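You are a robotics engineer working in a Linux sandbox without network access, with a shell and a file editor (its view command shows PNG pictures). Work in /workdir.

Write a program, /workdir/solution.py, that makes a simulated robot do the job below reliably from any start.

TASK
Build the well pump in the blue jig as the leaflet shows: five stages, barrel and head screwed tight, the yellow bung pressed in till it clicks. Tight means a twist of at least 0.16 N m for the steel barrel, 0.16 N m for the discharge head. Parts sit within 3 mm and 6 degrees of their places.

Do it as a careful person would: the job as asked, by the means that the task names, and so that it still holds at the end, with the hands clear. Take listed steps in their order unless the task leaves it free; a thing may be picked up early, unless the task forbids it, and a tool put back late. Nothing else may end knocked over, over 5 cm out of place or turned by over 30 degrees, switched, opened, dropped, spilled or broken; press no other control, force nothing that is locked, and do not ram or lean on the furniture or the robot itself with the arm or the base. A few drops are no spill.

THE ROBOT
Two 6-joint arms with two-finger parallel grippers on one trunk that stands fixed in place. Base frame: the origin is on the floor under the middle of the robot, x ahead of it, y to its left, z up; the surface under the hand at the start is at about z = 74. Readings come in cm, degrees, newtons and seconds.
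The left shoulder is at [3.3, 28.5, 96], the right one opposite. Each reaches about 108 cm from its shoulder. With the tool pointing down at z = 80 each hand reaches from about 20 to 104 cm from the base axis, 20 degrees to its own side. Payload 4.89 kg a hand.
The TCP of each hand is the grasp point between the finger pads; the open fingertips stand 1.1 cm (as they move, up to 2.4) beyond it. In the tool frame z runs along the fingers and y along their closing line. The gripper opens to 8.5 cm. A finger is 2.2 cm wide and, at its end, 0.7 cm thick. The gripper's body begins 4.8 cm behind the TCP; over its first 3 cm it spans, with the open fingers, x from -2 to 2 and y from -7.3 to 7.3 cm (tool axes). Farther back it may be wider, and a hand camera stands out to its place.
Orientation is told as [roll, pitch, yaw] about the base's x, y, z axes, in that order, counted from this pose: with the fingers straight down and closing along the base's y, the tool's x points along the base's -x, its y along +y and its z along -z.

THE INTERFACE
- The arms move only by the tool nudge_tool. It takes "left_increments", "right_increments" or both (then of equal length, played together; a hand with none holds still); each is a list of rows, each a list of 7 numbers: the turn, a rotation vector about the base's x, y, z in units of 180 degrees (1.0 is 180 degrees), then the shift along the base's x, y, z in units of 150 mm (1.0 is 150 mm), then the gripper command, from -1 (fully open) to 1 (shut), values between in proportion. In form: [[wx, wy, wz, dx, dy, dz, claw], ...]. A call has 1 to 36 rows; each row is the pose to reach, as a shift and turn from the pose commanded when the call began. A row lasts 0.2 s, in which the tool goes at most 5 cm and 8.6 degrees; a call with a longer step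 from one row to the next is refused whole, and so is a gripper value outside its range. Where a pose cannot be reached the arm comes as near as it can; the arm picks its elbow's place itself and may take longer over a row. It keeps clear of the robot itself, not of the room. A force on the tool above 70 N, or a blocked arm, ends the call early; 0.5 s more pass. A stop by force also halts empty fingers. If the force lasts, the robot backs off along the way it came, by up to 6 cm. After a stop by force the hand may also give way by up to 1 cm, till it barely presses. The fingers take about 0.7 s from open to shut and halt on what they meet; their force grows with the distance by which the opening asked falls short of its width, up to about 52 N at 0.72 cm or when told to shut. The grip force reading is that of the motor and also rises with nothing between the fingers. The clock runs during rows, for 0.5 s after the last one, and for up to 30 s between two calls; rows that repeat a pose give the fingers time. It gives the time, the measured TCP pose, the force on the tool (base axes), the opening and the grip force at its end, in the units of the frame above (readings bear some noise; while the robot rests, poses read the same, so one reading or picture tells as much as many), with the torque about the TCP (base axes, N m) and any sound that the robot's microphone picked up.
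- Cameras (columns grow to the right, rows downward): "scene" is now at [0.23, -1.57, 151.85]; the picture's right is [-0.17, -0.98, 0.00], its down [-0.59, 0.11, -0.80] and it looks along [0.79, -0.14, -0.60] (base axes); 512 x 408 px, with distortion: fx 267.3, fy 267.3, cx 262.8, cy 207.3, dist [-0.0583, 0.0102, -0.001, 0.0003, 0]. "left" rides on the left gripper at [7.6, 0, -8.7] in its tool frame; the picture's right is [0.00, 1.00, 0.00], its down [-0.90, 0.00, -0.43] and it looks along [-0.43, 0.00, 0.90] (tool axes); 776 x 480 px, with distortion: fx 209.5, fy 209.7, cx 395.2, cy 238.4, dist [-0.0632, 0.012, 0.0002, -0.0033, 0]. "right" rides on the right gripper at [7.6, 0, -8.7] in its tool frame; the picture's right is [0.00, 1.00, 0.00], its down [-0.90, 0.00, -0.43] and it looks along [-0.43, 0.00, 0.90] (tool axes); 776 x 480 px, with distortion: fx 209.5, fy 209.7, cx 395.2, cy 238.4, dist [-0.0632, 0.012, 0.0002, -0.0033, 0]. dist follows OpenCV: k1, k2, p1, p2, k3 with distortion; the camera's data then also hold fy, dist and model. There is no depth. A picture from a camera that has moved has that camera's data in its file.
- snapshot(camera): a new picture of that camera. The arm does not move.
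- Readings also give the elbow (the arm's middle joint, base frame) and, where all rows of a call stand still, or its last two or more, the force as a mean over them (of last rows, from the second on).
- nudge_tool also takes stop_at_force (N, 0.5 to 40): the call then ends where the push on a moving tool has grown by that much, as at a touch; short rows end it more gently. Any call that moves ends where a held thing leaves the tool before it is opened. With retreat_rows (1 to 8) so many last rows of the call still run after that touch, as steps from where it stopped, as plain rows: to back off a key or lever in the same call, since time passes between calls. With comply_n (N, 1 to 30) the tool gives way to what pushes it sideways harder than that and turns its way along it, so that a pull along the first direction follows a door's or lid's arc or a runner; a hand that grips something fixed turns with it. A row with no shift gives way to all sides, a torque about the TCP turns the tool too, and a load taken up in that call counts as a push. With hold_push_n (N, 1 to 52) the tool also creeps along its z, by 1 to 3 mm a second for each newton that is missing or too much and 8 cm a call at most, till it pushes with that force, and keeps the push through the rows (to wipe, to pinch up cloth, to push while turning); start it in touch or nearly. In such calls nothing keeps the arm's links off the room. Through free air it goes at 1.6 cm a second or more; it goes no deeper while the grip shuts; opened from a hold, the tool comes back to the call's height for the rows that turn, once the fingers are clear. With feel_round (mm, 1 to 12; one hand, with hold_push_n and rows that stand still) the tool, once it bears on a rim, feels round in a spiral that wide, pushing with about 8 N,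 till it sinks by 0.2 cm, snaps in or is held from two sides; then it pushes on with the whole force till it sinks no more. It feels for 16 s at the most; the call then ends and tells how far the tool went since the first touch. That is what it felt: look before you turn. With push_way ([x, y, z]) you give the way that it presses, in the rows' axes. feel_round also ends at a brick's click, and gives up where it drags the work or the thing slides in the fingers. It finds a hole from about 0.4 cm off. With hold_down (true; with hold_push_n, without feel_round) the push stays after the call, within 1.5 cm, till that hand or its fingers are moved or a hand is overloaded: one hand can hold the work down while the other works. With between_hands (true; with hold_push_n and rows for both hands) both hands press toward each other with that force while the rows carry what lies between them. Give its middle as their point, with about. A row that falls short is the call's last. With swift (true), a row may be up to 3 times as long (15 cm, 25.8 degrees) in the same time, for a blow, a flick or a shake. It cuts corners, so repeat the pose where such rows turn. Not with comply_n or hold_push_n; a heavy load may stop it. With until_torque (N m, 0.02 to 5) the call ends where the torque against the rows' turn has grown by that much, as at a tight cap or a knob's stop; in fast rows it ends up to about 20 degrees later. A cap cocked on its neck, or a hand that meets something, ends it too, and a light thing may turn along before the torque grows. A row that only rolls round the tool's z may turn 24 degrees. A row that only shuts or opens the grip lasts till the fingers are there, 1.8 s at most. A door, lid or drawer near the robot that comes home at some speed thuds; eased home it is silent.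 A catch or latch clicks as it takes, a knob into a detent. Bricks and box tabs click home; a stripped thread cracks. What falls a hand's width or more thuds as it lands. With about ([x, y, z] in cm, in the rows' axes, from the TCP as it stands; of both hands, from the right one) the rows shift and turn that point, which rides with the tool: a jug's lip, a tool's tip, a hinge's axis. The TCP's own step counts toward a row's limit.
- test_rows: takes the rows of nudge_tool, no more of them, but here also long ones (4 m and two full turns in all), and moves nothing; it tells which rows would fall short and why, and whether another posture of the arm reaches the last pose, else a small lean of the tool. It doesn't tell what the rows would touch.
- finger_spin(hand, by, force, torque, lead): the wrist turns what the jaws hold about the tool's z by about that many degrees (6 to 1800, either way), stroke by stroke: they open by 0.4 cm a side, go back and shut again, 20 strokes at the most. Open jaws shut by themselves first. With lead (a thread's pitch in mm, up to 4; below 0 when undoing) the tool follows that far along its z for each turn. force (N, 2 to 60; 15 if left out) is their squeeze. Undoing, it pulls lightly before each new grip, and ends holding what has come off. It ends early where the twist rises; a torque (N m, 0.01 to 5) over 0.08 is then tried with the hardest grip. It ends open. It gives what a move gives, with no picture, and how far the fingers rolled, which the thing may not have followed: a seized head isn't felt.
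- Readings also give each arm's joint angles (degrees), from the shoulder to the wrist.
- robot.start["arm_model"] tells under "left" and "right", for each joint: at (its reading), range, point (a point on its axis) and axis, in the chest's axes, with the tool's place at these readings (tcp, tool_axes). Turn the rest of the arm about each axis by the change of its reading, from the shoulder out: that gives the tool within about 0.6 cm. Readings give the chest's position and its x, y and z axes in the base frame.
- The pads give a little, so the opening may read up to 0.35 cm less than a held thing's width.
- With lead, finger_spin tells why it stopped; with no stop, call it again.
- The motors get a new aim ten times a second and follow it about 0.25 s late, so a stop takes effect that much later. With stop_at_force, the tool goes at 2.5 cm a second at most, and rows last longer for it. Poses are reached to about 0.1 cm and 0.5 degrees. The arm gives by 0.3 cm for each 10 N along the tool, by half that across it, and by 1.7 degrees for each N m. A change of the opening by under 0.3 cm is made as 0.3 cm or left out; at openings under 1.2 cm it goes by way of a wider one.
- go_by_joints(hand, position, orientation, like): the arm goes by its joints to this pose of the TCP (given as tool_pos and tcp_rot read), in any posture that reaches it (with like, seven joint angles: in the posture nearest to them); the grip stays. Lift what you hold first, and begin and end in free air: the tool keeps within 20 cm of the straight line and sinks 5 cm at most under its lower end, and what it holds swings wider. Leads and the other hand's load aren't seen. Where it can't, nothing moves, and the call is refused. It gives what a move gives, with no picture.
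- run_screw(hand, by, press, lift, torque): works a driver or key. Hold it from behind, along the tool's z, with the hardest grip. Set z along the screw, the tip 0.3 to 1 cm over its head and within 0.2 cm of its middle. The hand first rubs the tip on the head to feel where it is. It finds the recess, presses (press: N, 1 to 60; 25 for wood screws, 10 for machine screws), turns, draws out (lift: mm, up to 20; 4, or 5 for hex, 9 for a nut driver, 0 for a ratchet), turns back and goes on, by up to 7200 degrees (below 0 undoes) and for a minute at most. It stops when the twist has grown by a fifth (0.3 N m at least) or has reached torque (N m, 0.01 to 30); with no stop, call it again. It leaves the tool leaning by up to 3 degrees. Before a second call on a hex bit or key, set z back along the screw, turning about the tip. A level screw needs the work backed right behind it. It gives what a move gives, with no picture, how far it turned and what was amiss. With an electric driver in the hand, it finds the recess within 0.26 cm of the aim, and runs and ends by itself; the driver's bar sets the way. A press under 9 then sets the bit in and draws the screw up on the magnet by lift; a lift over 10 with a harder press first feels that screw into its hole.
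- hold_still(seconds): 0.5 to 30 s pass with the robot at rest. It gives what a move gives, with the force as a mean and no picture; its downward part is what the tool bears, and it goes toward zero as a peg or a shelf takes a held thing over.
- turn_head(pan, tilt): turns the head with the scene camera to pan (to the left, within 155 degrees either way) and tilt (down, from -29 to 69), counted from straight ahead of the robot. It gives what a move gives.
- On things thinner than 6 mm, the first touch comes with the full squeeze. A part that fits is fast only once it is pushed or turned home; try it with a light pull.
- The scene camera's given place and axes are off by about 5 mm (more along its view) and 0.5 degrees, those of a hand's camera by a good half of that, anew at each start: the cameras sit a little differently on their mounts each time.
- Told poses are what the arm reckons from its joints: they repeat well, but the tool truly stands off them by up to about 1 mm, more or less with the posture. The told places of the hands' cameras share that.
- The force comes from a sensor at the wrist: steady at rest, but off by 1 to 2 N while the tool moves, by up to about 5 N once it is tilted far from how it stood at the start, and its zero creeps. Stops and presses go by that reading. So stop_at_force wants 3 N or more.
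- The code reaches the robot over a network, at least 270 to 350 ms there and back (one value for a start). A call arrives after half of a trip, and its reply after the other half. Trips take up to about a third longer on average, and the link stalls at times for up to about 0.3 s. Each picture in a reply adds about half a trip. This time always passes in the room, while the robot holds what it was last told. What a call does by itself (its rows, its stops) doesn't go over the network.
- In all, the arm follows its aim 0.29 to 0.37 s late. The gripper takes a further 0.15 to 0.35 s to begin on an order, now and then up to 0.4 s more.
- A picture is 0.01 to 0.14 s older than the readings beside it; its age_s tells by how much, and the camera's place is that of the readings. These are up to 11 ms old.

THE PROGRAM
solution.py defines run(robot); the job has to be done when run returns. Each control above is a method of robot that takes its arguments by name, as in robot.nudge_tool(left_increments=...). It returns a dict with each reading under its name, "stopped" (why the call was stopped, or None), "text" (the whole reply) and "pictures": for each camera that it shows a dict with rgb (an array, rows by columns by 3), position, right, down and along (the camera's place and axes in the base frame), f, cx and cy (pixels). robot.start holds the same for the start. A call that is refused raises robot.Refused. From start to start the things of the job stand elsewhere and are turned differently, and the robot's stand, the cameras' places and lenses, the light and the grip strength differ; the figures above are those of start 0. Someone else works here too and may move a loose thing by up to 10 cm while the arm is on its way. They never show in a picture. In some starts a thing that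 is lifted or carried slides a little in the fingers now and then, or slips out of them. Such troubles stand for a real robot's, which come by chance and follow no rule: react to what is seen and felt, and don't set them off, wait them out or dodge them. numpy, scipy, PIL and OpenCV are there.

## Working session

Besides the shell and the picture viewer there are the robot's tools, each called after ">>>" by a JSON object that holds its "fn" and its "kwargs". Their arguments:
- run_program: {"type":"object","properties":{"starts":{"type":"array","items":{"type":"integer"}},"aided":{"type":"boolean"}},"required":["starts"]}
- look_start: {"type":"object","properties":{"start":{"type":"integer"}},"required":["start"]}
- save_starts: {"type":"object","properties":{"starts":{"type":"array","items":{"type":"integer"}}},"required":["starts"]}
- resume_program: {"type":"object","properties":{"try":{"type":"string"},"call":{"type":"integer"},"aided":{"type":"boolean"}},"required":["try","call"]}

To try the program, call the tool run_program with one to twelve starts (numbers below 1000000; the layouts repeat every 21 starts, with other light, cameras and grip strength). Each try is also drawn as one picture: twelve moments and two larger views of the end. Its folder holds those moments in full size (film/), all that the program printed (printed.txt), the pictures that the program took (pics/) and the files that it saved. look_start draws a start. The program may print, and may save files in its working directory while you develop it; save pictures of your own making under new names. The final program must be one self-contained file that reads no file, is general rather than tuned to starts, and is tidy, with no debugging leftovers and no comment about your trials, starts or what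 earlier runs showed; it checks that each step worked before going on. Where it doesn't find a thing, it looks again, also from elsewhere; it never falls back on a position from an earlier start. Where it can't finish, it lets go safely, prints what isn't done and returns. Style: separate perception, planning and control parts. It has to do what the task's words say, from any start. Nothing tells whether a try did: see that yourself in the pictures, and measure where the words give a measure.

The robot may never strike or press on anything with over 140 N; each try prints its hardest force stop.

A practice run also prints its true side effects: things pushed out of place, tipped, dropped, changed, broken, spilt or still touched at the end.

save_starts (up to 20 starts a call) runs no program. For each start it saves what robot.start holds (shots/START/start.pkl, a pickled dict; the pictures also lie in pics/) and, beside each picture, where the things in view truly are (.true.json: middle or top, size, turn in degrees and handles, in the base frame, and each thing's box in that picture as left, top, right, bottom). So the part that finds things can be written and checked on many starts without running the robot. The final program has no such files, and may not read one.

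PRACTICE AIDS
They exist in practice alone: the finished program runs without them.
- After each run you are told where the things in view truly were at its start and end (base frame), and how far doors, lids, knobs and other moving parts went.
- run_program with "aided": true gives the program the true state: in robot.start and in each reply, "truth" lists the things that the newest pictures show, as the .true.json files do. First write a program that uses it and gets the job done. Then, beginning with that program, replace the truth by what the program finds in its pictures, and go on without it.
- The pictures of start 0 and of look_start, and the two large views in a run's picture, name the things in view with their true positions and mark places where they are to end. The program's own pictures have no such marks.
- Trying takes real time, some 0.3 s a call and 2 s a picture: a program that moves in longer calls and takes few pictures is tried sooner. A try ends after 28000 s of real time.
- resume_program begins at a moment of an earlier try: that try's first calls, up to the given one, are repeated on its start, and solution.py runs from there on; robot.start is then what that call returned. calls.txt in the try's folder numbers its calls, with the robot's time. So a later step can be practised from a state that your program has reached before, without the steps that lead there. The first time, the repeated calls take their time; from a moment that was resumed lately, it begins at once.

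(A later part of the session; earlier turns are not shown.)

```bash
cd /workdir; cat src/c2_detect* src/c3_fit* src/c3b_shadow*
```

```text
def ramp(value, low, high):
    return np.clip((value - low) / (high - low), 0, 1)


def colour_classes(view):
    """Maps, from 0 to 1, of how each pixel's colour compares with that of the bench's green mat."""
    logs = np.log(cv2.GaussianBlur(view.rgb.astype(np.float32), (0, 0), 0.6) + 8)
    tone = np.stack([logs[..., 0] - logs[..., 1], logs[..., 2] - logs[..., 1], logs[..., 1]], -1)
    greenish = (tone[..., 0] < -0.2) & (tone[..., 1] < -0.04) & (tone[..., 2] > 4.0) & (view.clear > 0)
    if greenish.sum() > 500:
        tone -= np.median(tone[greenish], 0)
    red, blue, light = tone[..., 0], tone[..., 1], tone[..., 2]
    thing = ramp(np.hypot(red - 0.03, blue), 0.11, 0.25)
    warm = ramp(red, 0.15, 0.28) * ramp(red, 0.9, 0.75)
    neutral = warm * ramp(red - blue, 0.55, 0.4)
    return {"thing": thing, "bench": 1 - thing, "warm": warm * ramp(light, -0.75, -0.5),
            "grey": neutral * ramp(light, -0.6, -0.4), "pale": neutral * ramp(light, -0.15, 0.1),
            "black": warm * ramp(light, -0.35, -0.55), "shade": ramp(light, 0.1, -0.3),
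            "blue": ramp(blue - red, 0.2, 0.45), "red": ramp(red, 0.65, 0.85),
            "brass": warm * ramp(red - blue, 0.35, 0.6)}


class BenchMap:
    """A grid over part of the bench on which things are looked for, in one or more views."""
    CELL = 0.3

    def __init__(self, views, low, high):
        xs, ys = (np.arange(a, b, self.CELL, dtype=np.float32) for a, b in zip(low, high))
        x, y = np.meshgrid(xs, ys, indexing="ij")
        self.cells = np.stack([x, y, np.full_like(x, BENCH)], -1)
        self.views = views
        self.classes = [{name: (255 * level).astype(np.uint8) for name, level in colour_classes(view).items()}
                        for view in views]
        self.pixels = {}

    def layer(self, index, name, height):
        """A colour class, as it looks on the level plane at that height; zero where it is hidden."""
        view = self.views[index]
        if (index, height) not in self.pixels:
            self.pixels[index, height] = view.project(self.cells + UP * height).astype(np.float32)
        shown, clear = (cv2.remap(image, self.pixels[index, height], None, cv2.INTER_LINEAR)
                        for image in (self.classes[index][name], view.clear))
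        return shown * clear / 255, clear

    def kernel(self, points):
        half = math.ceil(np.abs(points).max() / self.CELL) + 1
        spots = points / self.CELL + half
        kernel = np.histogram2d(*spots.T, bins=2 * half + 1, range=[[-0.5, 2 * half + 0.5]] * 2)[0]
        return (kernel / kernel.sum()).astype(np.float32)

    def score(self, cues):
        """How well each cell fits cues (colour class, points round it, height, least share), over all views."""
        total, weights = 0.0, 1e-3
        kernels = [self.kernel(points) for _, points, _, _ in cues]
        for index, view in enumerate(self.views):
            fit, weight = 1.0, unit(view.camera.pos - self.cells)[..., 2] ** 6
            for (name, _, height, least), kernel in zip(cues, kernels):
                shown, clear = (cv2.filter2D(m, -1, kernel) for m in self.layer(index, name, height))
                share = shown / np.maximum(clear, 1e-3)
                fit = fit * ramp(share, 0.4 * least, least) * (0.85 + 0.15 * share)
                weight = weight * ramp(clear, 0.5, 0.9)
            total, weights = total + fit * weight, weights + weight
        return total / np.maximum(weights, 0.05)

    def candidates(self, kind, floor=0.3):
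        """Places where a thing of this kind may be, best first."""
        self.pixels = {}
        if kind is BARREL:
            return self._lying_barrels(floor)
        ring = heading(np.arange(0, 360, 3.0))[:, :2]
        score = self.score([(name, ring * radius, height, least) for name, radius, height, least in kind.cues])
        return [Thing(kind, upright(self.cells[cell]), value) for cell, value in self.peaks(score, kind.radius, floor)]

    def peaks(self, score, radius, floor):
        """(cell, score) of the cells that are the best within the radius, best first."""
        score = cv2.GaussianBlur(score, (0, 0), 0.7)
        cells = np.argwhere((score > floor) & (score == ndimage.maximum_filter(score, int(2 * radius / self.CELL))))
        return sorted(((tuple(cell), float(score[tuple(cell)])) for cell in cells), key=lambda peak: -peak[1])

    def furniture(self):
        """Cells where no view shows the mat, and that join up with the map's border."""
        mat = np.max([self.layer(index, "bench", 0.0)[0] for index in range(len(self.views))], 0)
        covered = ndimage.grey_closing((mat < 0.5).astype(np.uint8), (7, 7), mode="nearest")
        labels = ndimage.label(ndimage.grey_opening(covered, (7, 12), mode="nearest"))[0]
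        return np.isin(labels, np.r_[labels[0], labels[-1], labels[:, 0], labels[:, -1]]) & (labels > 0)

    def _lying_barrels(self, floor):
        def patch(lengths, widths, angle):
            u, v = np.meshgrid(lengths, widths)
            return (u.reshape(-1, 1) * heading(angle) + v.reshape(-1, 1) * heading(angle + 90))[:, :2]

        half, radius, angles = BARREL.height / 2, BARREL.radius, np.arange(0, 180, 10.0)
        length, width = np.arange(-half + 0.3, half, 0.2), np.arange(-1.2, 1.3, 0.2)
        scores = np.array([self.score([("warm", patch(length, width, angle), 2 * radius - 0.2, 0.95),
                                       ("bench", patch(length, [-radius - 1.0, radius + 1.0], angle), radius, 0.85),
                                       ("bench", patch([-half - 2.0, half + 2.0], width, angle), radius, 0.3)])
                           for angle in angles])
        best = angles[np.argmax(scores, 0)]
        return [Thing(BARREL, on_side(self.cells[cell] + UP * radius, best[cell], BARREL.height), score, either_way=True)
                for cell, score in self.peaks(scores.max(0), radius, floor)]
def outline_of(edges, eye):
    """The circles of a part that can be seen from the eye, which is given in the part's axes."""
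    circles = []
    for radius, height, colour, side in edges:
        circle = Outline.circle(radius, height, colour, int(24 + 12 * radius))
        facing = circle.facing(eye)
        shown = {"": np.isfinite(facing), "far": facing < -0.03, "near": facing > 0.03, "end": facing > 0.55 * facing.max()}
        if side == "end":
            circle.out = np.tile(UP if height else -UP, (len(facing), 1))
        circles.append(circle.only(shown[side]))
    return Outline.join(circles)


def fit_circles(edges, views, pose, freedom, reach=0.0):
    """Lays a part's circles on the edges in the views.

    freedom: how far the pose may be off, along and about its own x, y and z; reach: how far to search first.
    Returns the pose and the share of the outline that lies on edges.
    """
    def moved(x):
        return pose @ Pose(x[:3], from_turn_vector(x[3:6]))

    def residuals(x):
        at = moved(x)
        return np.concatenate([np.sum((view.project(at.apply(outline.points)) - pixels) * normals, 1)
                               + x[6] * np.sign(outline.colour.sum(1)) for view, outline, pixels, normals in seen])

    sigma = np.r_[np.maximum(freedom, 1e-3), 0.3]
    middle = np.r_[np.zeros(6), EDGE_BLOOM]
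    x = middle
    for width in (2.0, 1.5, 1.5):
        seen, visible = [], 0
        for view in views:
            at = moved(x)
            outline = outline_of(edges, at.inverse().apply(view.camera.pos))
            pixels_per_cm = view.focal[0] / np.linalg.norm(at.pos - view.camera.pos)
            shift = best_shift(view, outline, at, reach * pixels_per_cm) if reach and width > 1.5 else 0.0
            good, pixels, normals = find_edges(view, outline, at, width, shift)
            seen.append((view, outline.only(good), pixels, normals))
            visible += view.sees(view.project(at.apply(outline.points))).sum()
        if sum(len(pixels) for _, _, pixels, _ in seen) < 8:
            return pose, 0.0
        x = robust_solve(residuals, x, sigma, middle)
    return moved(x), float(np.sum(np.abs(residuals(x)) < 0.7) / max(visible, 20))


def polygon_yaw(views, pose, corners, radii, height):
    """The turn about the pose's z to a corner of a bright polygon whose corners reach through the radii."""
    angles = np.arange(0, 360, 3.0)
    spots = pose.apply(np.array([heading(angles) * radius + UP * height for radius in radii]))
    level = sum(view.read(view.rgb, view.project(spots))[..., 0].mean(0) for view in views)
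    return math.degrees(np.angle(np.mean(level * np.exp(1j * corners * np.radians(angles))))) / corners


def square_foot_yaw(views, pose):
    """The turn about the pose's z to the sides of the housing's square foot."""
    foot = Outline.polygon(rectangle(FOOT_HALF, FOOT_HALF, FOOT_HEIGHT), RED, 24, 0.1)
    foot = foot.only(np.linalg.norm(foot.points[:, :2], axis=1) > 3.05)
    yaws = np.arange(-45, 45, 0.5)
    scores = np.zeros(len(yaws))
    for view in views:
        for k, yaw in enumerate(yaws):
            at = pose @ Pose(np.zeros(3), turn(UP, yaw))
            eye = at.inverse().apply(view.camera.pos)
            passing = foot.points + (eye - foot.points) * (HOUSING.height - FOOT_HEIGHT) / (eye[2] - FOOT_HEIGHT)
            pixels, normals = foot.drawn(view, at)
            shown = (np.linalg.norm(passing[:, :2], axis=1) > 2.9) & view.sees(pixels)
            scores[k] += np.sum(np.tanh(edge_strength(view, foot, pixels, normals) / 80) * shown)
    return float(yaws[np.argmax(ndimage.gaussian_filter1d(scores, 2, mode="wrap"))])


def calibrate(views, jig):
    """How a camera sits on its mount and where the jig is, from views of the jig from several sides."""
    plate = Outline.polygon(rectangle(*JIG_PLATE, 0.0), BLUE, 16)
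    pocket = Outline.polygon(rectangle(JIG_POCKET, JIG_POCKET, JIG_WALL), -BLUE, 10)
    middle = np.r_[np.zeros(6), jig.pos[:2], BENCH + JIG_FLOOR, 0.0, EDGE_BLOOM]
    sigma = np.r_[[0.3] * 6, 3.0, 3.0, 0.1, 5.0, 0.5]

    def placed(x):
        for view in views:
            view.set_mount(x[:6])
        return Pose(x[6:9], turn(UP, x[9]))

    def residuals(x):
        at = placed(x)
        return np.concatenate([np.sum((view.project(at.apply(outline.points)) - pixels) * normals, 1)
                               + x[10] * outline.colour[:, 2] for view, outline, pixels, normals in seen])

    x = middle
    for reach, width in ((18, 2.0), (4, 2.0), (0, 1.5), (0, 1.5)):
        seen, at = [], placed(x)
        for view in views:
            eye = at.inverse().apply(view.camera.pos)
            wall_pixels = -pocket.facing(eye) * JIG_WALL * view.focal[0] / np.linalg.norm(eye)
            outline = Outline.join([plate, pocket.only(wall_pixels > 1.5)])
            good, pixels, normals = find_edges(view, outline, at, width, best_shift(view, outline, at, reach))
            seen.append((view, outline.only(good), pixels, normals))
        x = robust_solve(residuals, robust_solve(residuals, x, sigma, middle), sigma, middle)
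    if np.sum(np.abs(residuals(x)) < 0.7) < 30 * len(views):
        raise Trouble("the jig's edges were not found")
    return x[:6], placed(x)


def keyed(kind, views, pose):
    """The pose, turned so that its x meets a side of the part's square or octagon, or a corner of its hexagon."""
    if kind is HOUSING:
        return pose.spun(square_foot_yaw(views, pose))
    if kind is IMPELLER:
        return pose.spun(wrap(polygon_yaw(views, pose, 6, (0.52, 0.56, 0.6), kind.height) + 30, 60))
    if kind is HEAD:
        radii = HEAD_HALF * np.array([1.01, 1.035, 1.06])
        return pose.spun(wrap(polygon_yaw(views, pose, 8, radii, kind.height) + 22.5, 45))
    return pose


def fit_part(kind, views, pose, freedom, reach):
    return fit_circles(kind.edges, [view.whole() for view in views] if kind is SHAFT else views, pose, freedom, reach)


def measure(kind, views, pose, freedom, reach):
    """The pose of a part that is thought to be at this one, or None if the views do not show it."""
    pose, support = fit_part(kind, views, pose, freedom, reach)
    return pose if support > 0.3 else None


def measure_held(kind, view, pose):
    """The same for a part in the fingers, which counts as sunk or tipped only if that fits clearly better."""
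    level, support = fit_part(kind, [view], pose, [0.5, 0.5, 0, 0, 0, 0], 0.4)
    slid, slid_support = fit_part(kind, [view], pose, [0.5, 0.5, 0.5, 8, 8, 0], 0.8)
    if slid_support > max(support + 0.15, 0.5):
        return slid
    return level if support > 0.3 else None


def measure_on_axis(kind, views, seat, top):
    """The pose of a part that is at its seat in the pump or has stuck above it, no higher than top; or None."""
    rises = np.arange(0.0, max(top - seat.pos[2], 0.0) + 0.8, 0.8)
    fits = [fit_part(kind, views, seat.shifted(UP * rise), [0.3, 0.3, 0.6, 4, 4, 0], 0.5) for rise in rises]
    fits = [(support, pose) for pose, support in fits if support > 0.45 and pose.tilt < 10.0
            and pose.pos[2] > seat.pos[2] - 1.1 and np.linalg.norm((pose.pos - seat.pos)[:2]) < 0.8]
    return max(fits, key=lambda fit: fit[0])[1] if fits else None


def sits_at(pose, seat):
    """Whether a measured pose agrees with the seat, as far as the cameras can tell."""
    if pose is None:
        return False
    off = pose.pos - seat.pos
    return np.linalg.norm(off[:2]) < 0.45 and off[2] < 0.6 and pose.tilt < 6.5
class Silhouettes:
    """Finds a part that lies in any way, by what the views show besides the mat, the jig and the known things."""

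    def __init__(self, views, jig, known):
        self.views = views
        self.evidence = [self._evidence(view, jig, known) for view in views]

    @staticmethod
    def _evidence(view, jig, known):
        """From 1 where a pixel shows something unknown to -0.7 where it shows mat or jig; 0 where it cannot tell."""
        classes = colour_classes(view)
        plate = jig.pose.apply(np.vstack([rectangle(*np.add(JIG_PLATE, 0.15), z) for z in (0.0, JIG_FLOOR)]))
        bolts = [jig.pose.apply(corner + block((-0.7, -0.7, 0), (0.7, 0.7, 0.5)))
                 for corner in rectangle(*np.subtract(JIG_PLATE, 1.0), JIG_FLOOR)]
        solids = [thing.pose.apply(rims * [1.06, 1.06, 1]) for thing in known for rims in thing.kind.rims]
        blue_jig = classes["blue"] * (view.whole().clear - view.whole().past([plate]).clear)
        unknown = classes["thing"] * (1 - cv2.dilate(blue_jig, np.ones((3, 3))))
        return (1.7 * unknown - 0.7) * view.past(solids + bolts).clear

    def lumps(self, kind, bench, allowed, count=3):
        """The places on a map's grid where most of what is unknown lies."""
        seen = np.array([view.read(evidence, view.project(bench.cells + UP * 0.5)) * (unit(view.camera.pos - bench.cells)[..., 2] > 0.55)
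                         for view, evidence in zip(self.views, self.evidence)])
        filled = (seen.max(0) > 0.3) * (np.minimum(seen, 0).sum(0) > -0.5) * allowed
        size = 0.7 * max(kind.radius, kind.height / 4)
        density = cv2.GaussianBlur(filled.astype(np.float32), (0, 0), size / bench.CELL)
        return [bench.cells[cell] for cell, _ in bench.peaks(density, 2 * size + 1.0, 0.02)[:count]]

    def overlap(self, kind, pose):
        """How much of the unknown a part in this pose covers, less what sticks out round it, and its area; in cm2."""
        total = area = 0.0
        for view, evidence in zip(self.views, self.evidence):
            scale = view.focal[0] / np.linalg.norm(pose.apply(UP * kind.height / 2) - view.camera.pos)
            rims = view.project(pose.apply(kind.rims))
            margin = math.ceil(0.35 * scale)
            low = np.maximum(rims.min((0, 1)).astype(int) - margin - 1, 0)
            high = np.maximum(rims.max((0, 1)).astype(int) + margin + 2, 0)
            window = evidence[low[1]:high[1], low[0]:high[0]]
            if window.size == 0:
                continue
            mask = np.zeros(window.shape, np.uint8)
            for pixels in rims:
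                cv2.fillConvexPoly(mask, cv2.convexHull(((pixels - low) * 16).astype(np.int32)), 255, cv2.LINE_AA, 4)
            if kind.bore:
                ends = view.project(pose.apply(kind.rims[0] * [*[kind.bore / kind.radius] * 2, 1])) - low
                size, hole = cv2.intersectConvexConvex(*(cv2.convexHull(end) for end in np.split(ends.astype(np.float32), 2)))
                if size > 1:
                    cv2.fillConvexPoly(mask, (hole * 16).astype(np.int32), 0, cv2.LINE_AA, 4)
            around = cv2.dilate(mask, np.ones((2 * margin + 1,) * 2, np.uint8)) - mask
            total += (np.vdot(mask, window) - np.vdot(around, np.maximum(window, 0))) / (255 * scale ** 2)
            area += np.sum(mask[window != 0], dtype=float) / (255 * scale ** 2)
        return total, area

    def climb(self, kind, start, steps):
        """Improves a guess (score, axes, place) by single moves; the place's z is the part's height over the bench."""
        def rated(rot, place):
            cover, area = self.overlap(kind, kind.resting(rot, place).shifted(UP * place[2]))
            return cover - 0.05 * area * min(place[2], 1.0), rot, place

        best = rated(*start[1:])
        for step in steps:
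            angle = math.degrees(step / max(kind.radius, kind.height / 2))
            moves = [(np.eye(3), way * step) for way in np.vstack([np.eye(3), -np.eye(3)])]
            moves += [(turn(way, angle), np.zeros(3)) for way in np.vstack([np.eye(3)[:2], -np.eye(3)[:2]])]
            for _ in range(5):
                before = best
                for spin, shift in moves:
                    if best[2][2] + shift[2] >= 0:
                        best = max(best, rated(best[1] @ spin, best[2] + shift), key=lambda guess: guess[0])
                if best is before:
                    break
        return best

    def find(self, kind, places):
        """The part near one of the places, in the pose that fits best, or None."""
        attitudes = [np.eye(3), kind.flip.rot]
        for azimuth in np.arange(0, 360, 15.0 if kind.is_long else 45.0):
            attitudes += [turn(UP, azimuth) @ turn([0, 1, 0], tilt) for tilt in ((90,) if kind.is_long else (25, 90, 150))]
        first = 1.5 if kind.is_long else kind.radius / 4
        guesses = [self.climb(kind, (0, rot, place - UP * BENCH), [first]) for place in places for rot in attitudes]
        guesses = sorted(guesses, key=lambda guess: -guess[0])[:6]
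        guesses = [self.climb(kind, guess, first / np.array([2, 4, 8, 16])) for guess in guesses]
        if not guesses:
            return None
        _, rot, place = max(guesses, key=lambda guess: guess[0])
        pose = kind.resting(rot, place).shifted(UP * place[2])
        if kind in REVERSIBLE and pose.axis[2] < 0:
            pose = pose @ kind.flip
        cover, area = self.overlap(kind, pose)
        return Thing(kind, pose, cover / max(area, 1.0), kind in REVERSIBLE, tumbled=True)
```

```bash
cd /workdir; cat src/c4_scene* src/d_kin*
```

```text
def best_views(views, thing, count=2):
    """The views that show the thing wholly, from near and from steeply above."""
    def merit(view):
        toward = view.camera.pos - thing.middle
        return view.sees(view.project(thing.surface())).mean() ** 3 * unit(toward)[2] ** 2 / np.linalg.norm(toward)

    return sorted(views, key=merit, reverse=True)[:count]


def confirm(thing, views, reach=0.7):
    """Measures a thing on the bench by its edges; the score falls where they are missing."""
    kind, views = thing.kind, best_views(views, thing)
    if thing.tumbled or not kind.edges:
        return thing
    if thing.standing:
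        pose, support = fit_part(kind, views, thing.pose, [1, 1, 0, 0, 0, 0], reach)
    else:
        ends, pose = [(kind.radius, height, RED, "end") for height in (0.0, kind.height)], thing.pose
        for search in (reach, 0.0):
            pose, support = fit_circles(ends, views, pose, [0, 1, 1, 8, 0, 0], search)
    return replace(thing, pose=pose, score=thing.score * float(ramp(support, 0.3, 0.65)))


class Scene:
    """What is known of the bench: the loose things, the jig with the pump in it, and the furniture behind."""
    LOW, HIGH = np.array([55.0, -78.0]), np.array([120.0, 78.0])
    LEAFLET_SLOPE = 0.5

    def __init__(self, views, jig):
        self.jig = Thing(JIG, Pose(np.r_[jig.pos[:2], BENCH], jig.rot))
        self.things, self.pump, self.held = [], [], []
        bench = BenchMap(views, self.LOW, self.HIGH)
        furniture = bench.furniture()
        self.room_map = ndimage.distance_transform_edt(~furniture) * bench.CELL
        self.walls = self._walls(bench, furniture)
        self.take_stock(bench)

    def _walls(self, bench, furniture):
        """Points on the cartons, which rise straight up, and on the leaflet, which leans back."""
        brown = np.max([bench.layer(index, "brass", 0.0)[0] for index in range(len(bench.views))], 0)
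        brown = ndimage.uniform_filter(brown * furniture, (15, 25)) / (ndimage.uniform_filter(furniture * 1.0, (15, 25)) + 1e-3)
        points = []
        for column in range(0, furniture.shape[1], 4):
            covered = np.flatnonzero(furniture[:, column] & (bench.cells[:, column, 0] > self.jig.pose.pos[0]))
            if len(covered) and bench.cells[covered[0], column, 0] > self.jig.pose.pos[0] + JIG.radius:
                foot = bench.cells[covered[0], column]
                slope = 0.0 if brown[covered[0], column] > 0.6 else self.LEAFLET_SLOPE
                points += [foot + [slope * z + depth, 0, z] for z in np.arange(0, 26, 1.5) for depth in (0, 4)]
        return np.array(points).reshape(-1, 3)

    def room(self, places):
        """How far places on the mat are from its end or from the furniture."""
        cells = np.clip(np.round((places[..., :2] - self.LOW) / BenchMap.CELL), 0, np.array(self.room_map.shape) - 1)
        return self.room_map[tuple(np.moveaxis(cells.astype(int), -1, 0))]

    def off_axis(self, place):
        """How far a place is from the pump's axis."""
        return np.linalg.norm((place - self.jig.pose.pos)[:2])

    def is_in_pump(self, thing):
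        return thing.standing and self.off_axis(thing.pose.pos) < 1.2

    def is_free(self, thing):
        others = self.things + [self.jig]
        return (self.room(thing.middle) > 0.6 * thing.kind.radius
                and all(thing.distance(o) > 0.7 * (thing.kind.radius + o.kind.radius) for o in others))

    def missing(self, kind):
        """How many things of this kind are neither known on the bench nor in a hand nor in the pump."""
        return kind.count - sum(thing.kind is kind for thing in self.things + self.pump) - self.held.count(kind)

    def take_stock(self, bench):
        """Adds the missing things that the map shows, the most distinct kinds first."""
        for kind in filter(self.missing, LOOSE_KINDS):
            found = [confirm(t, bench.views) for t in bench.candidates(kind, 0.15) if self.is_free(t)]
            for thing in sorted(found, key=lambda t: -t.score):
                if thing.score > 0.17 and self.missing(kind) and self.is_free(thing):
                    self.things.append(thing)
                    if kind is STAND and self.missing(SHAFT):
                        self.things.append(Thing(SHAFT, thing.pose.shifted(UP * SHAFT_IN_STAND)))

    def update(self, view, target):
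        """Measures the target anew and forgets neighbours that have gone; then looks near by for what is missing."""
        if target.tumbled or self.is_in_pump(target):
            return
        seen = confirm(replace(target, score=1.0), [view], 1.0)
        target.pose = seen.pose if seen.score > 0.5 else target.pose
        bare = colour_classes(view)["bench"] * view.clear
        for thing in list(self.things):
            if thing is target or (target.kind is SHAFT and thing.distance(target) < 2.0):
                gone = seen.score <= 0.5
            else:
                near = np.linalg.norm((thing.middle - target.middle)[:2]) < 20
                gone = (near and view.read(bare, view.project(thing.surface())).mean() > 0.7
                        and confirm(replace(thing, score=1.0), [view]).score < 0.3)
            if gone:
                self.things.remove(thing)
        if any(map(self.missing, LOOSE_KINDS)):
            self.take_stock(BenchMap([view], target.middle[:2] - 20, target.middle[:2] + 20))

    def strange_places(self, kind, bench):
        """Where the map shows something unknown, which may be a thing of this kind."""
        silhouettes = Silhouettes(bench.views, self.jig, self.things + self.pump)
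        return silhouettes.lumps(kind, bench, self.room(bench.cells) > 0.5)

    def search(self, kind, views, place):
        """Adds the missing thing of this kind that the views show round a place, however it lies."""
        bench, missing = BenchMap(views, place[:2] - 20, place[:2] + 20), self.missing(kind)
        self.take_stock(bench)
        if self.missing(kind) == missing:
            thing = Silhouettes(views, self.jig, self.things + self.pump).find(kind, self.strange_places(kind, bench))
            if thing is not None and thing.score > 0.4:
                self.things.append(thing)

    def choice_of(self, kind):
        """The things of this kind from which to take the next; one that has gone astray comes first."""
        things = [thing for thing in self.things if thing.kind is kind]
        return [thing for thing in things if not thing.standing or self.is_in_pump(thing)] or things

    def pump_top(self):
        return max((t.pose.pos[2] + t.kind.height for t in self.pump), default=POCKET_FLOOR + POCKET_DEPTH)

    def obstacles(self, without=None, with_pump=True):
        jig = Outline.join([Outline.polygon(rectangle(*JIG_PLATE, JIG_FLOOR + 0.5), BLUE, 18, 0.0),
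                            Outline.polygon(rectangle(JIG_POCKET + 0.6, JIG_POCKET + 0.6, JIG_FLOOR + JIG_WALL), BLUE)])
        solid = [thing.surface() for thing in self.things + self.pump * with_pump if thing is not without]
        return np.vstack([self.walls, self.jig.pose.apply(jig.points)] + solid)

    def free_spots(self, near):
        """Places on the mat with room all round, the best first."""
        spots = np.array([[x, y, BENCH] for x in np.arange(68.0, 95.0, 2.0) for y in np.arange(-50.0, 51.0, 2.0)])
        room = np.minimum(cKDTree(self.obstacles()[:, :2]).query(spots[:, :2])[0], self.room(spots))
        cost = 0.15 * np.linalg.norm((spots - near)[:, :2], axis=1) - np.minimum(room, 12.0) + 0.1 * np.abs(spots[:, 0] - 82)
        return [spots[k] for k in np.argsort(cost) if room[k] > 5.0]
# ======================================================================================
# Planning
# ======================================================================================


class Kinematics:
    """Closed-form kinematics of one arm, elbow up, with the link sizes of the robot's arm model."""
    LOW = np.array([-170.0, -60.0, 14.0, -250.0, 20.0, -172.0])
    HIGH = np.array([170.0, 110.0, 150.0, 60.0, 160.0, 172.0])

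    def __init__(self, start, hand):
        self.inward = -1.0 if hand == "left" else 1.0
        model = start["arm_model"][hand]
        chest = Pose(np.array(start["chest position"]), np.array(start["chest axes"]).T)
        points = chest.apply(np.array(model["point"]))
        normal = unit(chest.rot @ np.array(model["axis"][1]))
        along_wrist = unit(chest.rot @ np.array(model["axis"][5]))
        self.base = np.array([*points[0][:2], points[1][2]])
        flat = [p - normal * ((p - self.base) @ normal) for p in points]
        self.upper = np.linalg.norm(flat[3] - self.base)
        self.fore = np.linalg.norm(flat[4] - flat[3])
        self.side = (points[5] - self.base) @ normal
        reach = chest.apply(model["tcp"]) - points[5]
        self.wrist = abs(reach @ along_wrist)
        self.hand = math.sqrt(reach @ reach - self.wrist ** 2)

    def chain(self, q):
        """The tool's pose and the points elbow, forearm's end, wrist's side and wrist's middle."""
        ahead = heading(q[0])
        normal = cross(UP, ahead)

        def in_plane(angle):
            return UP * math.cos(math.radians(angle)) + ahead * math.sin(math.radians(angle))

        elbow = self.base + self.upper * in_plane(q[1])
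        end = elbow + self.fore * in_plane(q[1] + q[2])
        link = in_plane(q[1] + q[2] + q[3])
        side = end + self.side * normal
        middle = side + self.wrist * link
        z = turn(link, -q[4]) @ normal
        x = turn(z, q[5]) @ -link
        return Pose(middle + self.hand * z, np.column_stack([x, cross(z, x), z])), np.array([elbow, end, side, middle])

    def solve(self, pose, checked=True):
        """Joint angles for a tool pose, or None if it is out of comfortable reach."""
        z = pose.axis
        middle = pose.pos - self.hand * z - self.base
        first = azimuth_of(middle) - math.degrees(math.asin(np.clip(self.side / math.hypot(*middle[:2]), -1, 1)))
        ahead = heading(first)
        normal = cross(UP, ahead)
        link = unit(cross(z, normal))
        end = middle - self.wrist * link
        out, high = end @ ahead, end[2]
        bend = (out ** 2 + high ** 2 - self.upper ** 2 - self.fore ** 2) / (2 * self.upper * self.fore)
        if checked and abs(bend) > 1:
            return None
        elbow = math.acos(np.clip(bend, -1, 1))
        shoulder = math.atan2(out, high) - math.atan2(self.fore * math.sin(elbow), self.upper + self.fore * math.cos(elbow))
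        shoulder, elbow = math.degrees(shoulder), math.degrees(elbow)
        q = np.array([first, shoulder, elbow, angle_about(UP, link, normal) - shoulder - elbow,
                      -angle_about(normal, z, link), angle_about(-link, pose.rot[:, 0], z)])
        return q if not checked or (np.all(q >= self.LOW) and np.all(q <= self.HIGH)) else None

    def swing(self, start, goal):
        """Poses along an even motion of the joints, each within a row's reach of the one before."""
        a, b = self.solve(start, checked=False), self.solve(goal, checked=False)
        count = 1
        while True:
            poses = [start] + [self.chain(a + (b - a) * k / count)[0] for k in range(1, count)] + [goal]
            longest = max(max(np.linalg.norm(p.pos - o.pos) / 4.0, np.linalg.norm(turn_vector(p.rot @ o.rot.T)) / 8.0)
                          for o, p in zip(poses, poses[1:]))
            if longest <= 1:
                return poses[1:]
            count = math.ceil(count * longest)

    def outward(self, place):
        """The azimuth from the shoulder to a place."""
        return azimuth_of(place - self.base)

    def is_handy(self, pose):
        """Whether the camera's side of the hand faces far enough from outward, where the last joint's range ends."""
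        return abs(wrap(azimuth_of(pose.rot[:, 0]) - self.outward(pose.pos))) > 14.0

    def raised(self, pose, height):
        """The pose lifted to at least that height, and drawn toward the shoulder as far as the reach needs."""
        lifted = pose.shifted(UP * max(0.0, height - pose.pos[2]))
        for back in np.arange(0, 25, 1.0):
            drawn = lifted.shifted(-back * heading(self.outward(pose.pos)))
            if self.solve(drawn) is not None:
                return drawn
        return lifted
```

```bash
cd /workdir; cat src/e_plan* src/f_arm*
```

```text
ARM_RADIUS = 7.0
MOST_LEAN = 68.0


@dataclass
class Load:
    """A thing in the fingers, with its pose in tool axes and its width between the pads."""
    kind: Kind
    in_tool: Pose
    width: float

    @property
    def way(self):
        """The azimuth toward which the fingers point, in the thing's own axes."""
        return azimuth_of(self.in_tool.rot[2])

    @property
    def lean(self):
        """How far the fingers lean from upright when the thing stands on its foot."""
        return 180.0 - self.in_tool.tilt

    @property
    def opening(self):
        """The gap at which the fingers come to the thing and leave it."""
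        return min(self.width + (2.5 if self.kind.is_long else 1.5), 8.5)

    def flipped(self):
        """The same hold, with the thing's other end counted as its foot."""
        return replace(self, in_tool=self.in_tool @ self.kind.flip)

    def tool_for(self, pose):
        return pose @ self.in_tool.inverse()

    def solid(self):
        return Thing(self.kind, self.in_tool).solid()


@lru_cache(maxsize=None)
def hand_faces(gap):
    return [ConvexHull(solid).equations for solid in gripper_solids(gap) + WRIST_SOLIDS]


def distance_to(faces, points):
    """About how near the points come to a convex solid."""
    return np.max(points @ faces[:, :3].T + faces[:, 3], 1).min(initial=10.0)


class Clearance:
    """Tells how near an arm, its hand and its load come to the obstacles."""

    def __init__(self, kin, obstacles, gap, load=None):
        self.kin, self.obstacles = kin, obstacles
        self.faces = hand_faces(round(gap, 1)) + ([ConvexHull(load.solid()).equations] if load else [])
        self.corners = np.vstack(WRIST_SOLIDS + gripper_solids(gap)[::2] + ([load.solid()] if load else []))

    def at(self, pose):
        """The least distance; far below zero where the pose is out of reach."""
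        joints = self.kin.solve(pose)
        if joints is None:
            return -10.0
        near = pose.inverse().apply(self.obstacles[np.linalg.norm(self.obstacles - pose.pos, axis=1) < 22])
        room = [distance_to(faces, near) for faces in self.faces]
        links = np.vstack([self.kin.chain(joints)[1], pose.pos - 20 * pose.axis])
        for a, b in zip(links, links[1:]):
            along = np.clip((self.obstacles - a) @ (b - a) / ((b - a) @ (b - a)), 0, 1)
            room.append(np.linalg.norm(self.obstacles - a - along[:, None] * (b - a), axis=1).min() - ARM_RADIUS)
        return min(*room, links[:, 2].min() - ARM_RADIUS - BENCH, pose.apply(self.corners)[:, 2].min() - BENCH)

    def along(self, poses):
        least = 10.0
        for pose in poses:
            least = min(least, self.at(pose))
            if least < -5:
                break
        return least

    def route(self, start, goal):
        """Legs, each a list of poses, from start to goal: up, across and down, as low as is safe."""
        needed = min(2.5, self.at(start) - 0.2, self.at(goal) - 0.2)
        options = []
        for height in (0.0, 83.0, 86.0, 90.0, 95.0, 100.0, 106.0, 112.0):
            up, down = self.kin.raised(start, height), self.kin.raised(goal, height)
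            legs = [line(start, up), self.kin.swing(up, down), line(down, goal)]
            room = min(self.along(legs[0] + legs[2]), self.along(legs[1]) - (1.0 if len(legs[1]) > 3 else 0.0))
            legs = [leg for leg, a, b in zip(legs, (start, None, down), (up, None, goal))
                    if a is None or np.linalg.norm(a.pos - b.pos) > 0.01]
            if room >= needed:
                return legs
            options.append((room, legs))
        room, legs = max(options, key=lambda option: option[0])
        if room < min(needed, 0.0) - 0.5:
            raise Trouble("no free way for the arm")
        return legs


def held_as(kind, lean, height, inset, camera_under):
    """The load when the thing is upright and the pads' lowest corners are at that height, inset behind its axis."""
    rot = leaning(0.0, lean)
    corner = rot @ np.array([-PAD_HALF_WIDTH, 0.0, tip_length(kind.grip_width)])
    tool = Pose(np.array([-inset, 0.0, height]) - corner, rot).spun(180.0 * camera_under)
    return Load(kind, tool.inverse(), kind.grip_width)


def column(pose, height, step=2.0):
    """Poses from that height above the pose down to it."""
    return [pose.shifted(UP * h) for h in np.linspace(height, 0, math.ceil(abs(height) / step) + 1)]


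@dataclass
class Grasp:
    """A way to take a thing; frame is the load's frame in the thing's axes, where the two differ."""
    hand: str
    thing: Thing
    load: Load
    cost: float
    frame: Pose = Pose(np.zeros(3))

    @property
    def tool(self):
        return self.load.tool_for(self.thing.pose @ self.frame)

    @property
    def lowest(self):
        """How low the fingertips come, open or shut."""
        gaps, tool = (self.load.kind.grip_width, self.load.opening), self.tool
        return min(tool.apply(pad)[:, 2].min() for gap in gaps for pad in pads(gap))

    def approach(self, scene):
        """From how far above the fingers come down on the thing."""
        return max(self.thing.top, scene.pump_top() * scene.is_in_pump(self.thing)) + 1.0 - self.lowest


def upright_grasps(hand, kin, thing, for_fitting):
    """The ways to hold an upright thing; for fitting, the camera has to look down on it."""
    kind, outward = thing.kind, kin.outward(thing.middle)
    _, height, inset = kind.grip
    styles = [(0.0, kind.lean, False), (1.4, kind.lean + 7.0, False), (3.0, kind.lean + 15.0, False)]
    if not for_fitting:
        styles += [(2.0, 20.0, False), (3.0, 8.0, False), (3.0, 15.0, True), (4.0, 35.0, True)]
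    for cost, lean, camera_under in styles:
        load = held_as(kind, lean, height, min(inset * max(35.0 / lean, 1.0), 1.0), camera_under)
        for azimuth in np.arange(0.0, 360.0, kind.flats or 8.0) + (thing.pose.yaw if kind.flats else outward):
            swing = wrap(kin.inward * (azimuth - outward))
            if camera_under or abs(swing) > 14:
                turned = replace(load, in_tool=load.in_tool.spun(thing.pose.yaw - azimuth))
                yield Grasp(hand, thing, turned, cost + 0.015 * abs(swing - 38))


def wall_holds(kind, height, lean, camera_under):
    """The holds on a thing's wall that keep it off the palm, the deepest first."""
    palm, _, _, _, _, *wrist = hand_faces(kind.grip_width)
    for depth in (1.55, 1.0, 0.55):
        load = held_as(kind, lean, height, 2 * PAD_HALF_WIDTH * math.cos(math.radians(lean)) - depth, camera_under)
        if min(distance_to(faces, Thing(kind, load.in_tool).surface()) for faces in (palm, *wrist)) > 0.5:
            yield load


def wall_grasps(hand, kin, thing):
    """The ways to hold a thing by its wall however it lies: from either end, with the pads about level."""
    kind, floor = thing.kind, thing.pose.apply(thing.kind.rims)[..., 2].min()
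    styles = ((0.0, 60.0, False), (0.5, 66.0, False), (0.5, 53.0, False), (1.5, 50.0, True), (1.0, 35.0, False),
              (1.5, 35.0, True), (2.0, 15.0, False))
    for end, (cost, lean, camera_under) in itertools.product((Pose(np.zeros(3)), kind.flip), styles):
        head_first = end is kind.flip and not thing.either_way
        height = kind.height / 2 - 1.2 if kind.is_long else 0.3 if head_first else kind.grip[1]
        loads = [replace(load.flipped() if head_first else load, width=2 * kind.radius)
                 for load in wall_holds(kind, height, lean, camera_under)]
        for spin in np.arange(-180.0, 180.0, 12.0) + azimuth_of(-(thing.pose @ end).rot[2]):
            frame = end.spun(spin) @ kind.flip if head_first else end.spun(spin)
            roll = abs(math.degrees(math.asin((thing.pose @ frame).rot[2, 1])))
            for load in loads if roll < 25 else ():
                grasp = Grasp(hand, thing, load, cost + 0.08 * roll, frame)
                slant = 180 - grasp.tool.tilt
                if slant < MOST_LEAN and kin.is_handy(grasp.tool) and grasp.lowest > floor + 0.1:
                    grasp.cost += 0.06 * max(slant - 40, 0)
                    yield grasp
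                    break


def possible_grasps(kins, scene, things, for_fitting):
    """The grasps on any of these things that are in reach and clear of all else, best first."""
    grasps = []
    for thing in things:
        obstacles = scene.obstacles(without=thing, with_pump=not scene.is_in_pump(thing))
        for hand, kin in kins.items():
            for grasp in upright_grasps(hand, kin, thing, for_fitting) if thing.standing else wall_grasps(hand, kin, thing):
                clearance = Clearance(kin, obstacles, grasp.load.opening)
                room = clearance.along(column(grasp.tool, grasp.approach(scene), 3.0)[::-1])
                if room > 0.0:
                    grasp.cost += 0.04 * np.linalg.norm(thing.middle - kin.base) - 4 * min(room, 1.2)
                    grasps.append(grasp)
    return sorted(grasps, key=lambda grasp: grasp.cost)


def fitting_yaws(kin, scene, load, step, key):
    """(cost, yaw) of the ways in which the hand can bring its load down into the pump, best first."""
    foot = scene.jig.pose.pos * LEVEL + UP * (POCKET_FLOOR + step.seat)
    clearance = Clearance(kin, scene.obstacles(with_pump=False), load.opening)
    outward, options = kin.outward(foot), []
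    yaws = np.arange(0.0, 360.0, step.key or 8.0) + (key if step.key else outward - load.way)
    for yaw in yaws:
        swing = wrap(kin.inward * (yaw + load.way - outward))
        if 14 < swing < 110:
            room = clearance.along(column(load.tool_for(upright(foot, yaw)), scene.pump_top() + 1.5 - foot[2], 6.0))
            if room > 0.2:
                options.append((0.03 * abs(swing - 38) - 3 * min(room, 1.2), float(yaw)))
    return sorted(options)


def grasp_for_fitting(kins, scene, things, step, key):
    """The best grasp after which the thing can go straight into the pump, or None."""
    options = []
    for grasp in possible_grasps(kins, scene, things, True):
        yaws = fitting_yaws(kins[grasp.hand], scene, grasp.load, step, key)
        if yaws:
            options.append((grasp.cost + yaws[0][0], grasp))
        if len(options) >= (8 if step.key else 3):
            break
    return min(options, key=lambda option: option[0])[1] if options else None


def place_to_put(kin, scene, load, near, tip):
    """A pose on a free spot at which the hand can put its load down, tipped by that angle from standing; or None."""
    if abs(load.lean - tip) > MOST_LEAN:
        return None
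    obstacles = scene.obstacles()
    clearance, others = Clearance(kin, obstacles, load.opening), cKDTree(obstacles)
    for spot in scene.free_spots(near)[:90:3]:
        for swing in sorted(np.arange(-170.0, 180.0, 15.0), key=lambda s: abs(s - 40)):
            azimuth = kin.outward(spot) + kin.inward * swing + 180.0 * (load.lean < tip)
            pose = load.kind.resting(turn(heading(azimuth + 90), tip) @ turn(UP, azimuth - load.way), spot)
            tool, surface = load.tool_for(pose), Thing(load.kind, pose).surface()
            if (kin.is_handy(tool) and min(others.query(surface)[0].min(), scene.room(surface).min()) > 2.0
                    and clearance.along(column(tool, 8.0, 4.0)[::-1]) > 0.8):
                return pose
    return None


def grasp_for_righting(kins, scene, things):
    """The best grasp after which the thing can be stood in the open, or else laid on its side there; or None."""
    grasps = possible_grasps(kins, scene, things, False)
    for tip in (0.0, 90.0):
        for grasp in [grasp for grasp in grasps if abs(grasp.load.lean - tip) < MOST_LEAN][:12]:
            if place_to_put(kins[grasp.hand], scene, grasp.load, grasp.thing.middle, tip):
                return grasp
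    return None


def viewing_poses(kin, scene, grasp):
    """Poses from which to look at a thing before taking it; the housing's foot shows only from the sides."""
    thing = grasp.thing
    clearance = Clearance(kin, scene.obstacles(), grasp.load.opening)
    top, outward = thing.top, kin.outward(thing.middle)
    wished = np.clip(wrap(kin.inward * (azimuth_of(grasp.tool.axis) - outward)), 18, 80)

    def first_clear(swing, back, rise):
        options = []
        for higher, farther, turned in itertools.product((0, 4, 8, 14), (0, 4), (0, 15, -15, 30, -30)):
            azimuth = outward + kin.inward * max(swing + turned, 16)
            tips = thing.middle * LEVEL + UP * (top + rise + higher) - heading(azimuth) * (back + farther)
            pose = kin.raised(Pose(tips, leaning(azimuth, 35.0)), 0.0)
            options.append((clearance.at(pose), pose))
            if options[-1][0] > 2.0:
                return pose
        return max(options, key=lambda option: option[0])[1]

    if thing.kind is HOUSING:
        return [first_clear(wished + (45 if wished < 40 else -30), 8.0, 5.0), first_clear(wished, 8.0, 5.0)]
    return [first_clear(wished, 3.0, 4.5 if top > BENCH + 10 else 9.0)]


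def staging_pose(kin, scene, load, pose):
    """The lowest clear pose under this one, from which the hand can rise straight to it."""
    clearance = Clearance(kin, scene.obstacles(), load.width, load)
    for lower in column(pose, -25.0, 1.0)[::-1]:
        if clearance.at(lower) < 2.3:
            break
        pose = lower
    return pose


def turning_range(kin, scene, tool, axis, gap):
    """The least and the greatest angle by which the tool can go round an upright axis."""
    clearance = Clearance(kin, scene.obstacles(with_pump=False), gap)

    def farthest(way, most):
        angles = np.arange(2.0, most, 2.0) * way
        clear = itertools.takewhile(lambda a: clearance.at(tool.turned(turn(UP, a), axis)) > 0.5, angles)
        return max(clear, key=abs, default=0.0)

    first = farthest(-kin.inward, 94.0)
    return sorted((first, farthest(kin.inward, 94.0 - abs(first))))
# ======================================================================================
# Control
# ======================================================================================


class Arm:
    """One arm with its hand and camera. Rows count from the commanded pose, of which it keeps book as `aim`."""
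    MAX_ROWS = 36
    FULL_GAP = 8.5

    def __init__(self, robot, hand):
        self.robot, self.hand = robot, hand
        self.reply = robot.start
        self.kin = Kinematics(robot.start, hand)
        self.aim = self.measured
        self.claw = -1.0
        self.mount = np.zeros(6)
        self.load = None
        self.clicks = 0

    @property
    def measured(self):
        rot = Rotation.from_euler("xyz", self.reply[self.hand + "_tcp_rot"], degrees=True).as_matrix()
        return Pose(np.array(self.reply[self.hand + "_tool_pos"], float), rot @ TOOL_DOWN)

    @property
    def part(self):
        """The pose of what the hand holds."""
        return self.measured @ self.load.in_tool

    @property
    def gap(self):
        return self.reply[self.hand + "_finger_gap"]

    @property
    def force(self):
        return np.array(self.reply[self.hand + "_wrist_force"], float)

    @property
    def torque(self):
        return np.array(self.reply[self.hand + "_torque"], float)

    def twist(self, axis):
        """The torque on the tool, in N m, about the upright line through a point."""
        return self.torque[2] + cross((self.measured.pos - axis) / 100, self.force)[2]

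    def _take(self, reply):
        self.reply = reply
        self.clicks += any(row.startswith("heard") and ("snap" in row or "click" in row) for row in reply["text"].split("\n"))
        if self.load and ("left the tool" in (reply.get("stopped") or "") or self.gap < self.load.width - 0.6):
            self.aim = self.measured
            raise Dropped(self)

    def play(self, poses, then_shut=False, **options):
        """Runs the poses as rows. Returns why the motion stopped, or None."""
        for first in range(0, len(poses), self.MAX_ROWS):
            batch = poses[first:first + self.MAX_ROWS]
            rows = [[*map(float, turn_vector(p.rot @ self.aim.rot.T) / 180),
                     *map(float, (p.pos - self.aim.pos) / 15), self.claw] for p in batch]
            if then_shut and first + self.MAX_ROWS >= len(poses):
                self.claw = rows[-1][-1] = 1.0
            self._take(self.robot.nudge_tool(**{self.hand + "_increments": rows}, **options))
            stopped = self.reply["stopped"]
            self.aim = self.measured if stopped or "hold_push_n" in options else batch[-1]
            if stopped:
                return stopped
        return None

    def move(self, goal, step=2.0, swing=6.0):
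        """A straight move through free air."""
        self.follow(line(self.aim, goal, step, swing))

    def follow(self, poses):
        stopped = self.play(poses)
        if stopped:
            raise Trouble(f"the {self.hand} arm was {stopped}")

    def feel(self, goal, step=0.15, force=4.0):
        """A slow straight move that ends at a touch. Returns whether it touched."""
        return bool(self.play(line(self.aim, goal, step, 2.0), stop_at_force=force))

    def rest(self, seconds=0.5):
        self._take(self.robot.hold_still(seconds=seconds))
        self.aim = self.measured

    def open_on_the_way(self, gap):
        self.claw = float(np.clip(1 - 2 * gap / self.FULL_GAP, -1, 1))

    def set_gap(self, gap):
        self.open_on_the_way(gap)
        self.play([self.aim])

    def change_grip(self, gap, poses):
        """Opens the fingers, goes through the poses and shuts them again."""
        self.open_on_the_way(gap)
        self.play([self.aim, *poses, poses[-1], poses[-1]], then_shut=True)

    def look(self):
        self.rest()
        picture = self.robot.snapshot(camera=self.hand)["pictures"][self.hand]
        return View(picture, self.measured, self.gap, self.mount)
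```

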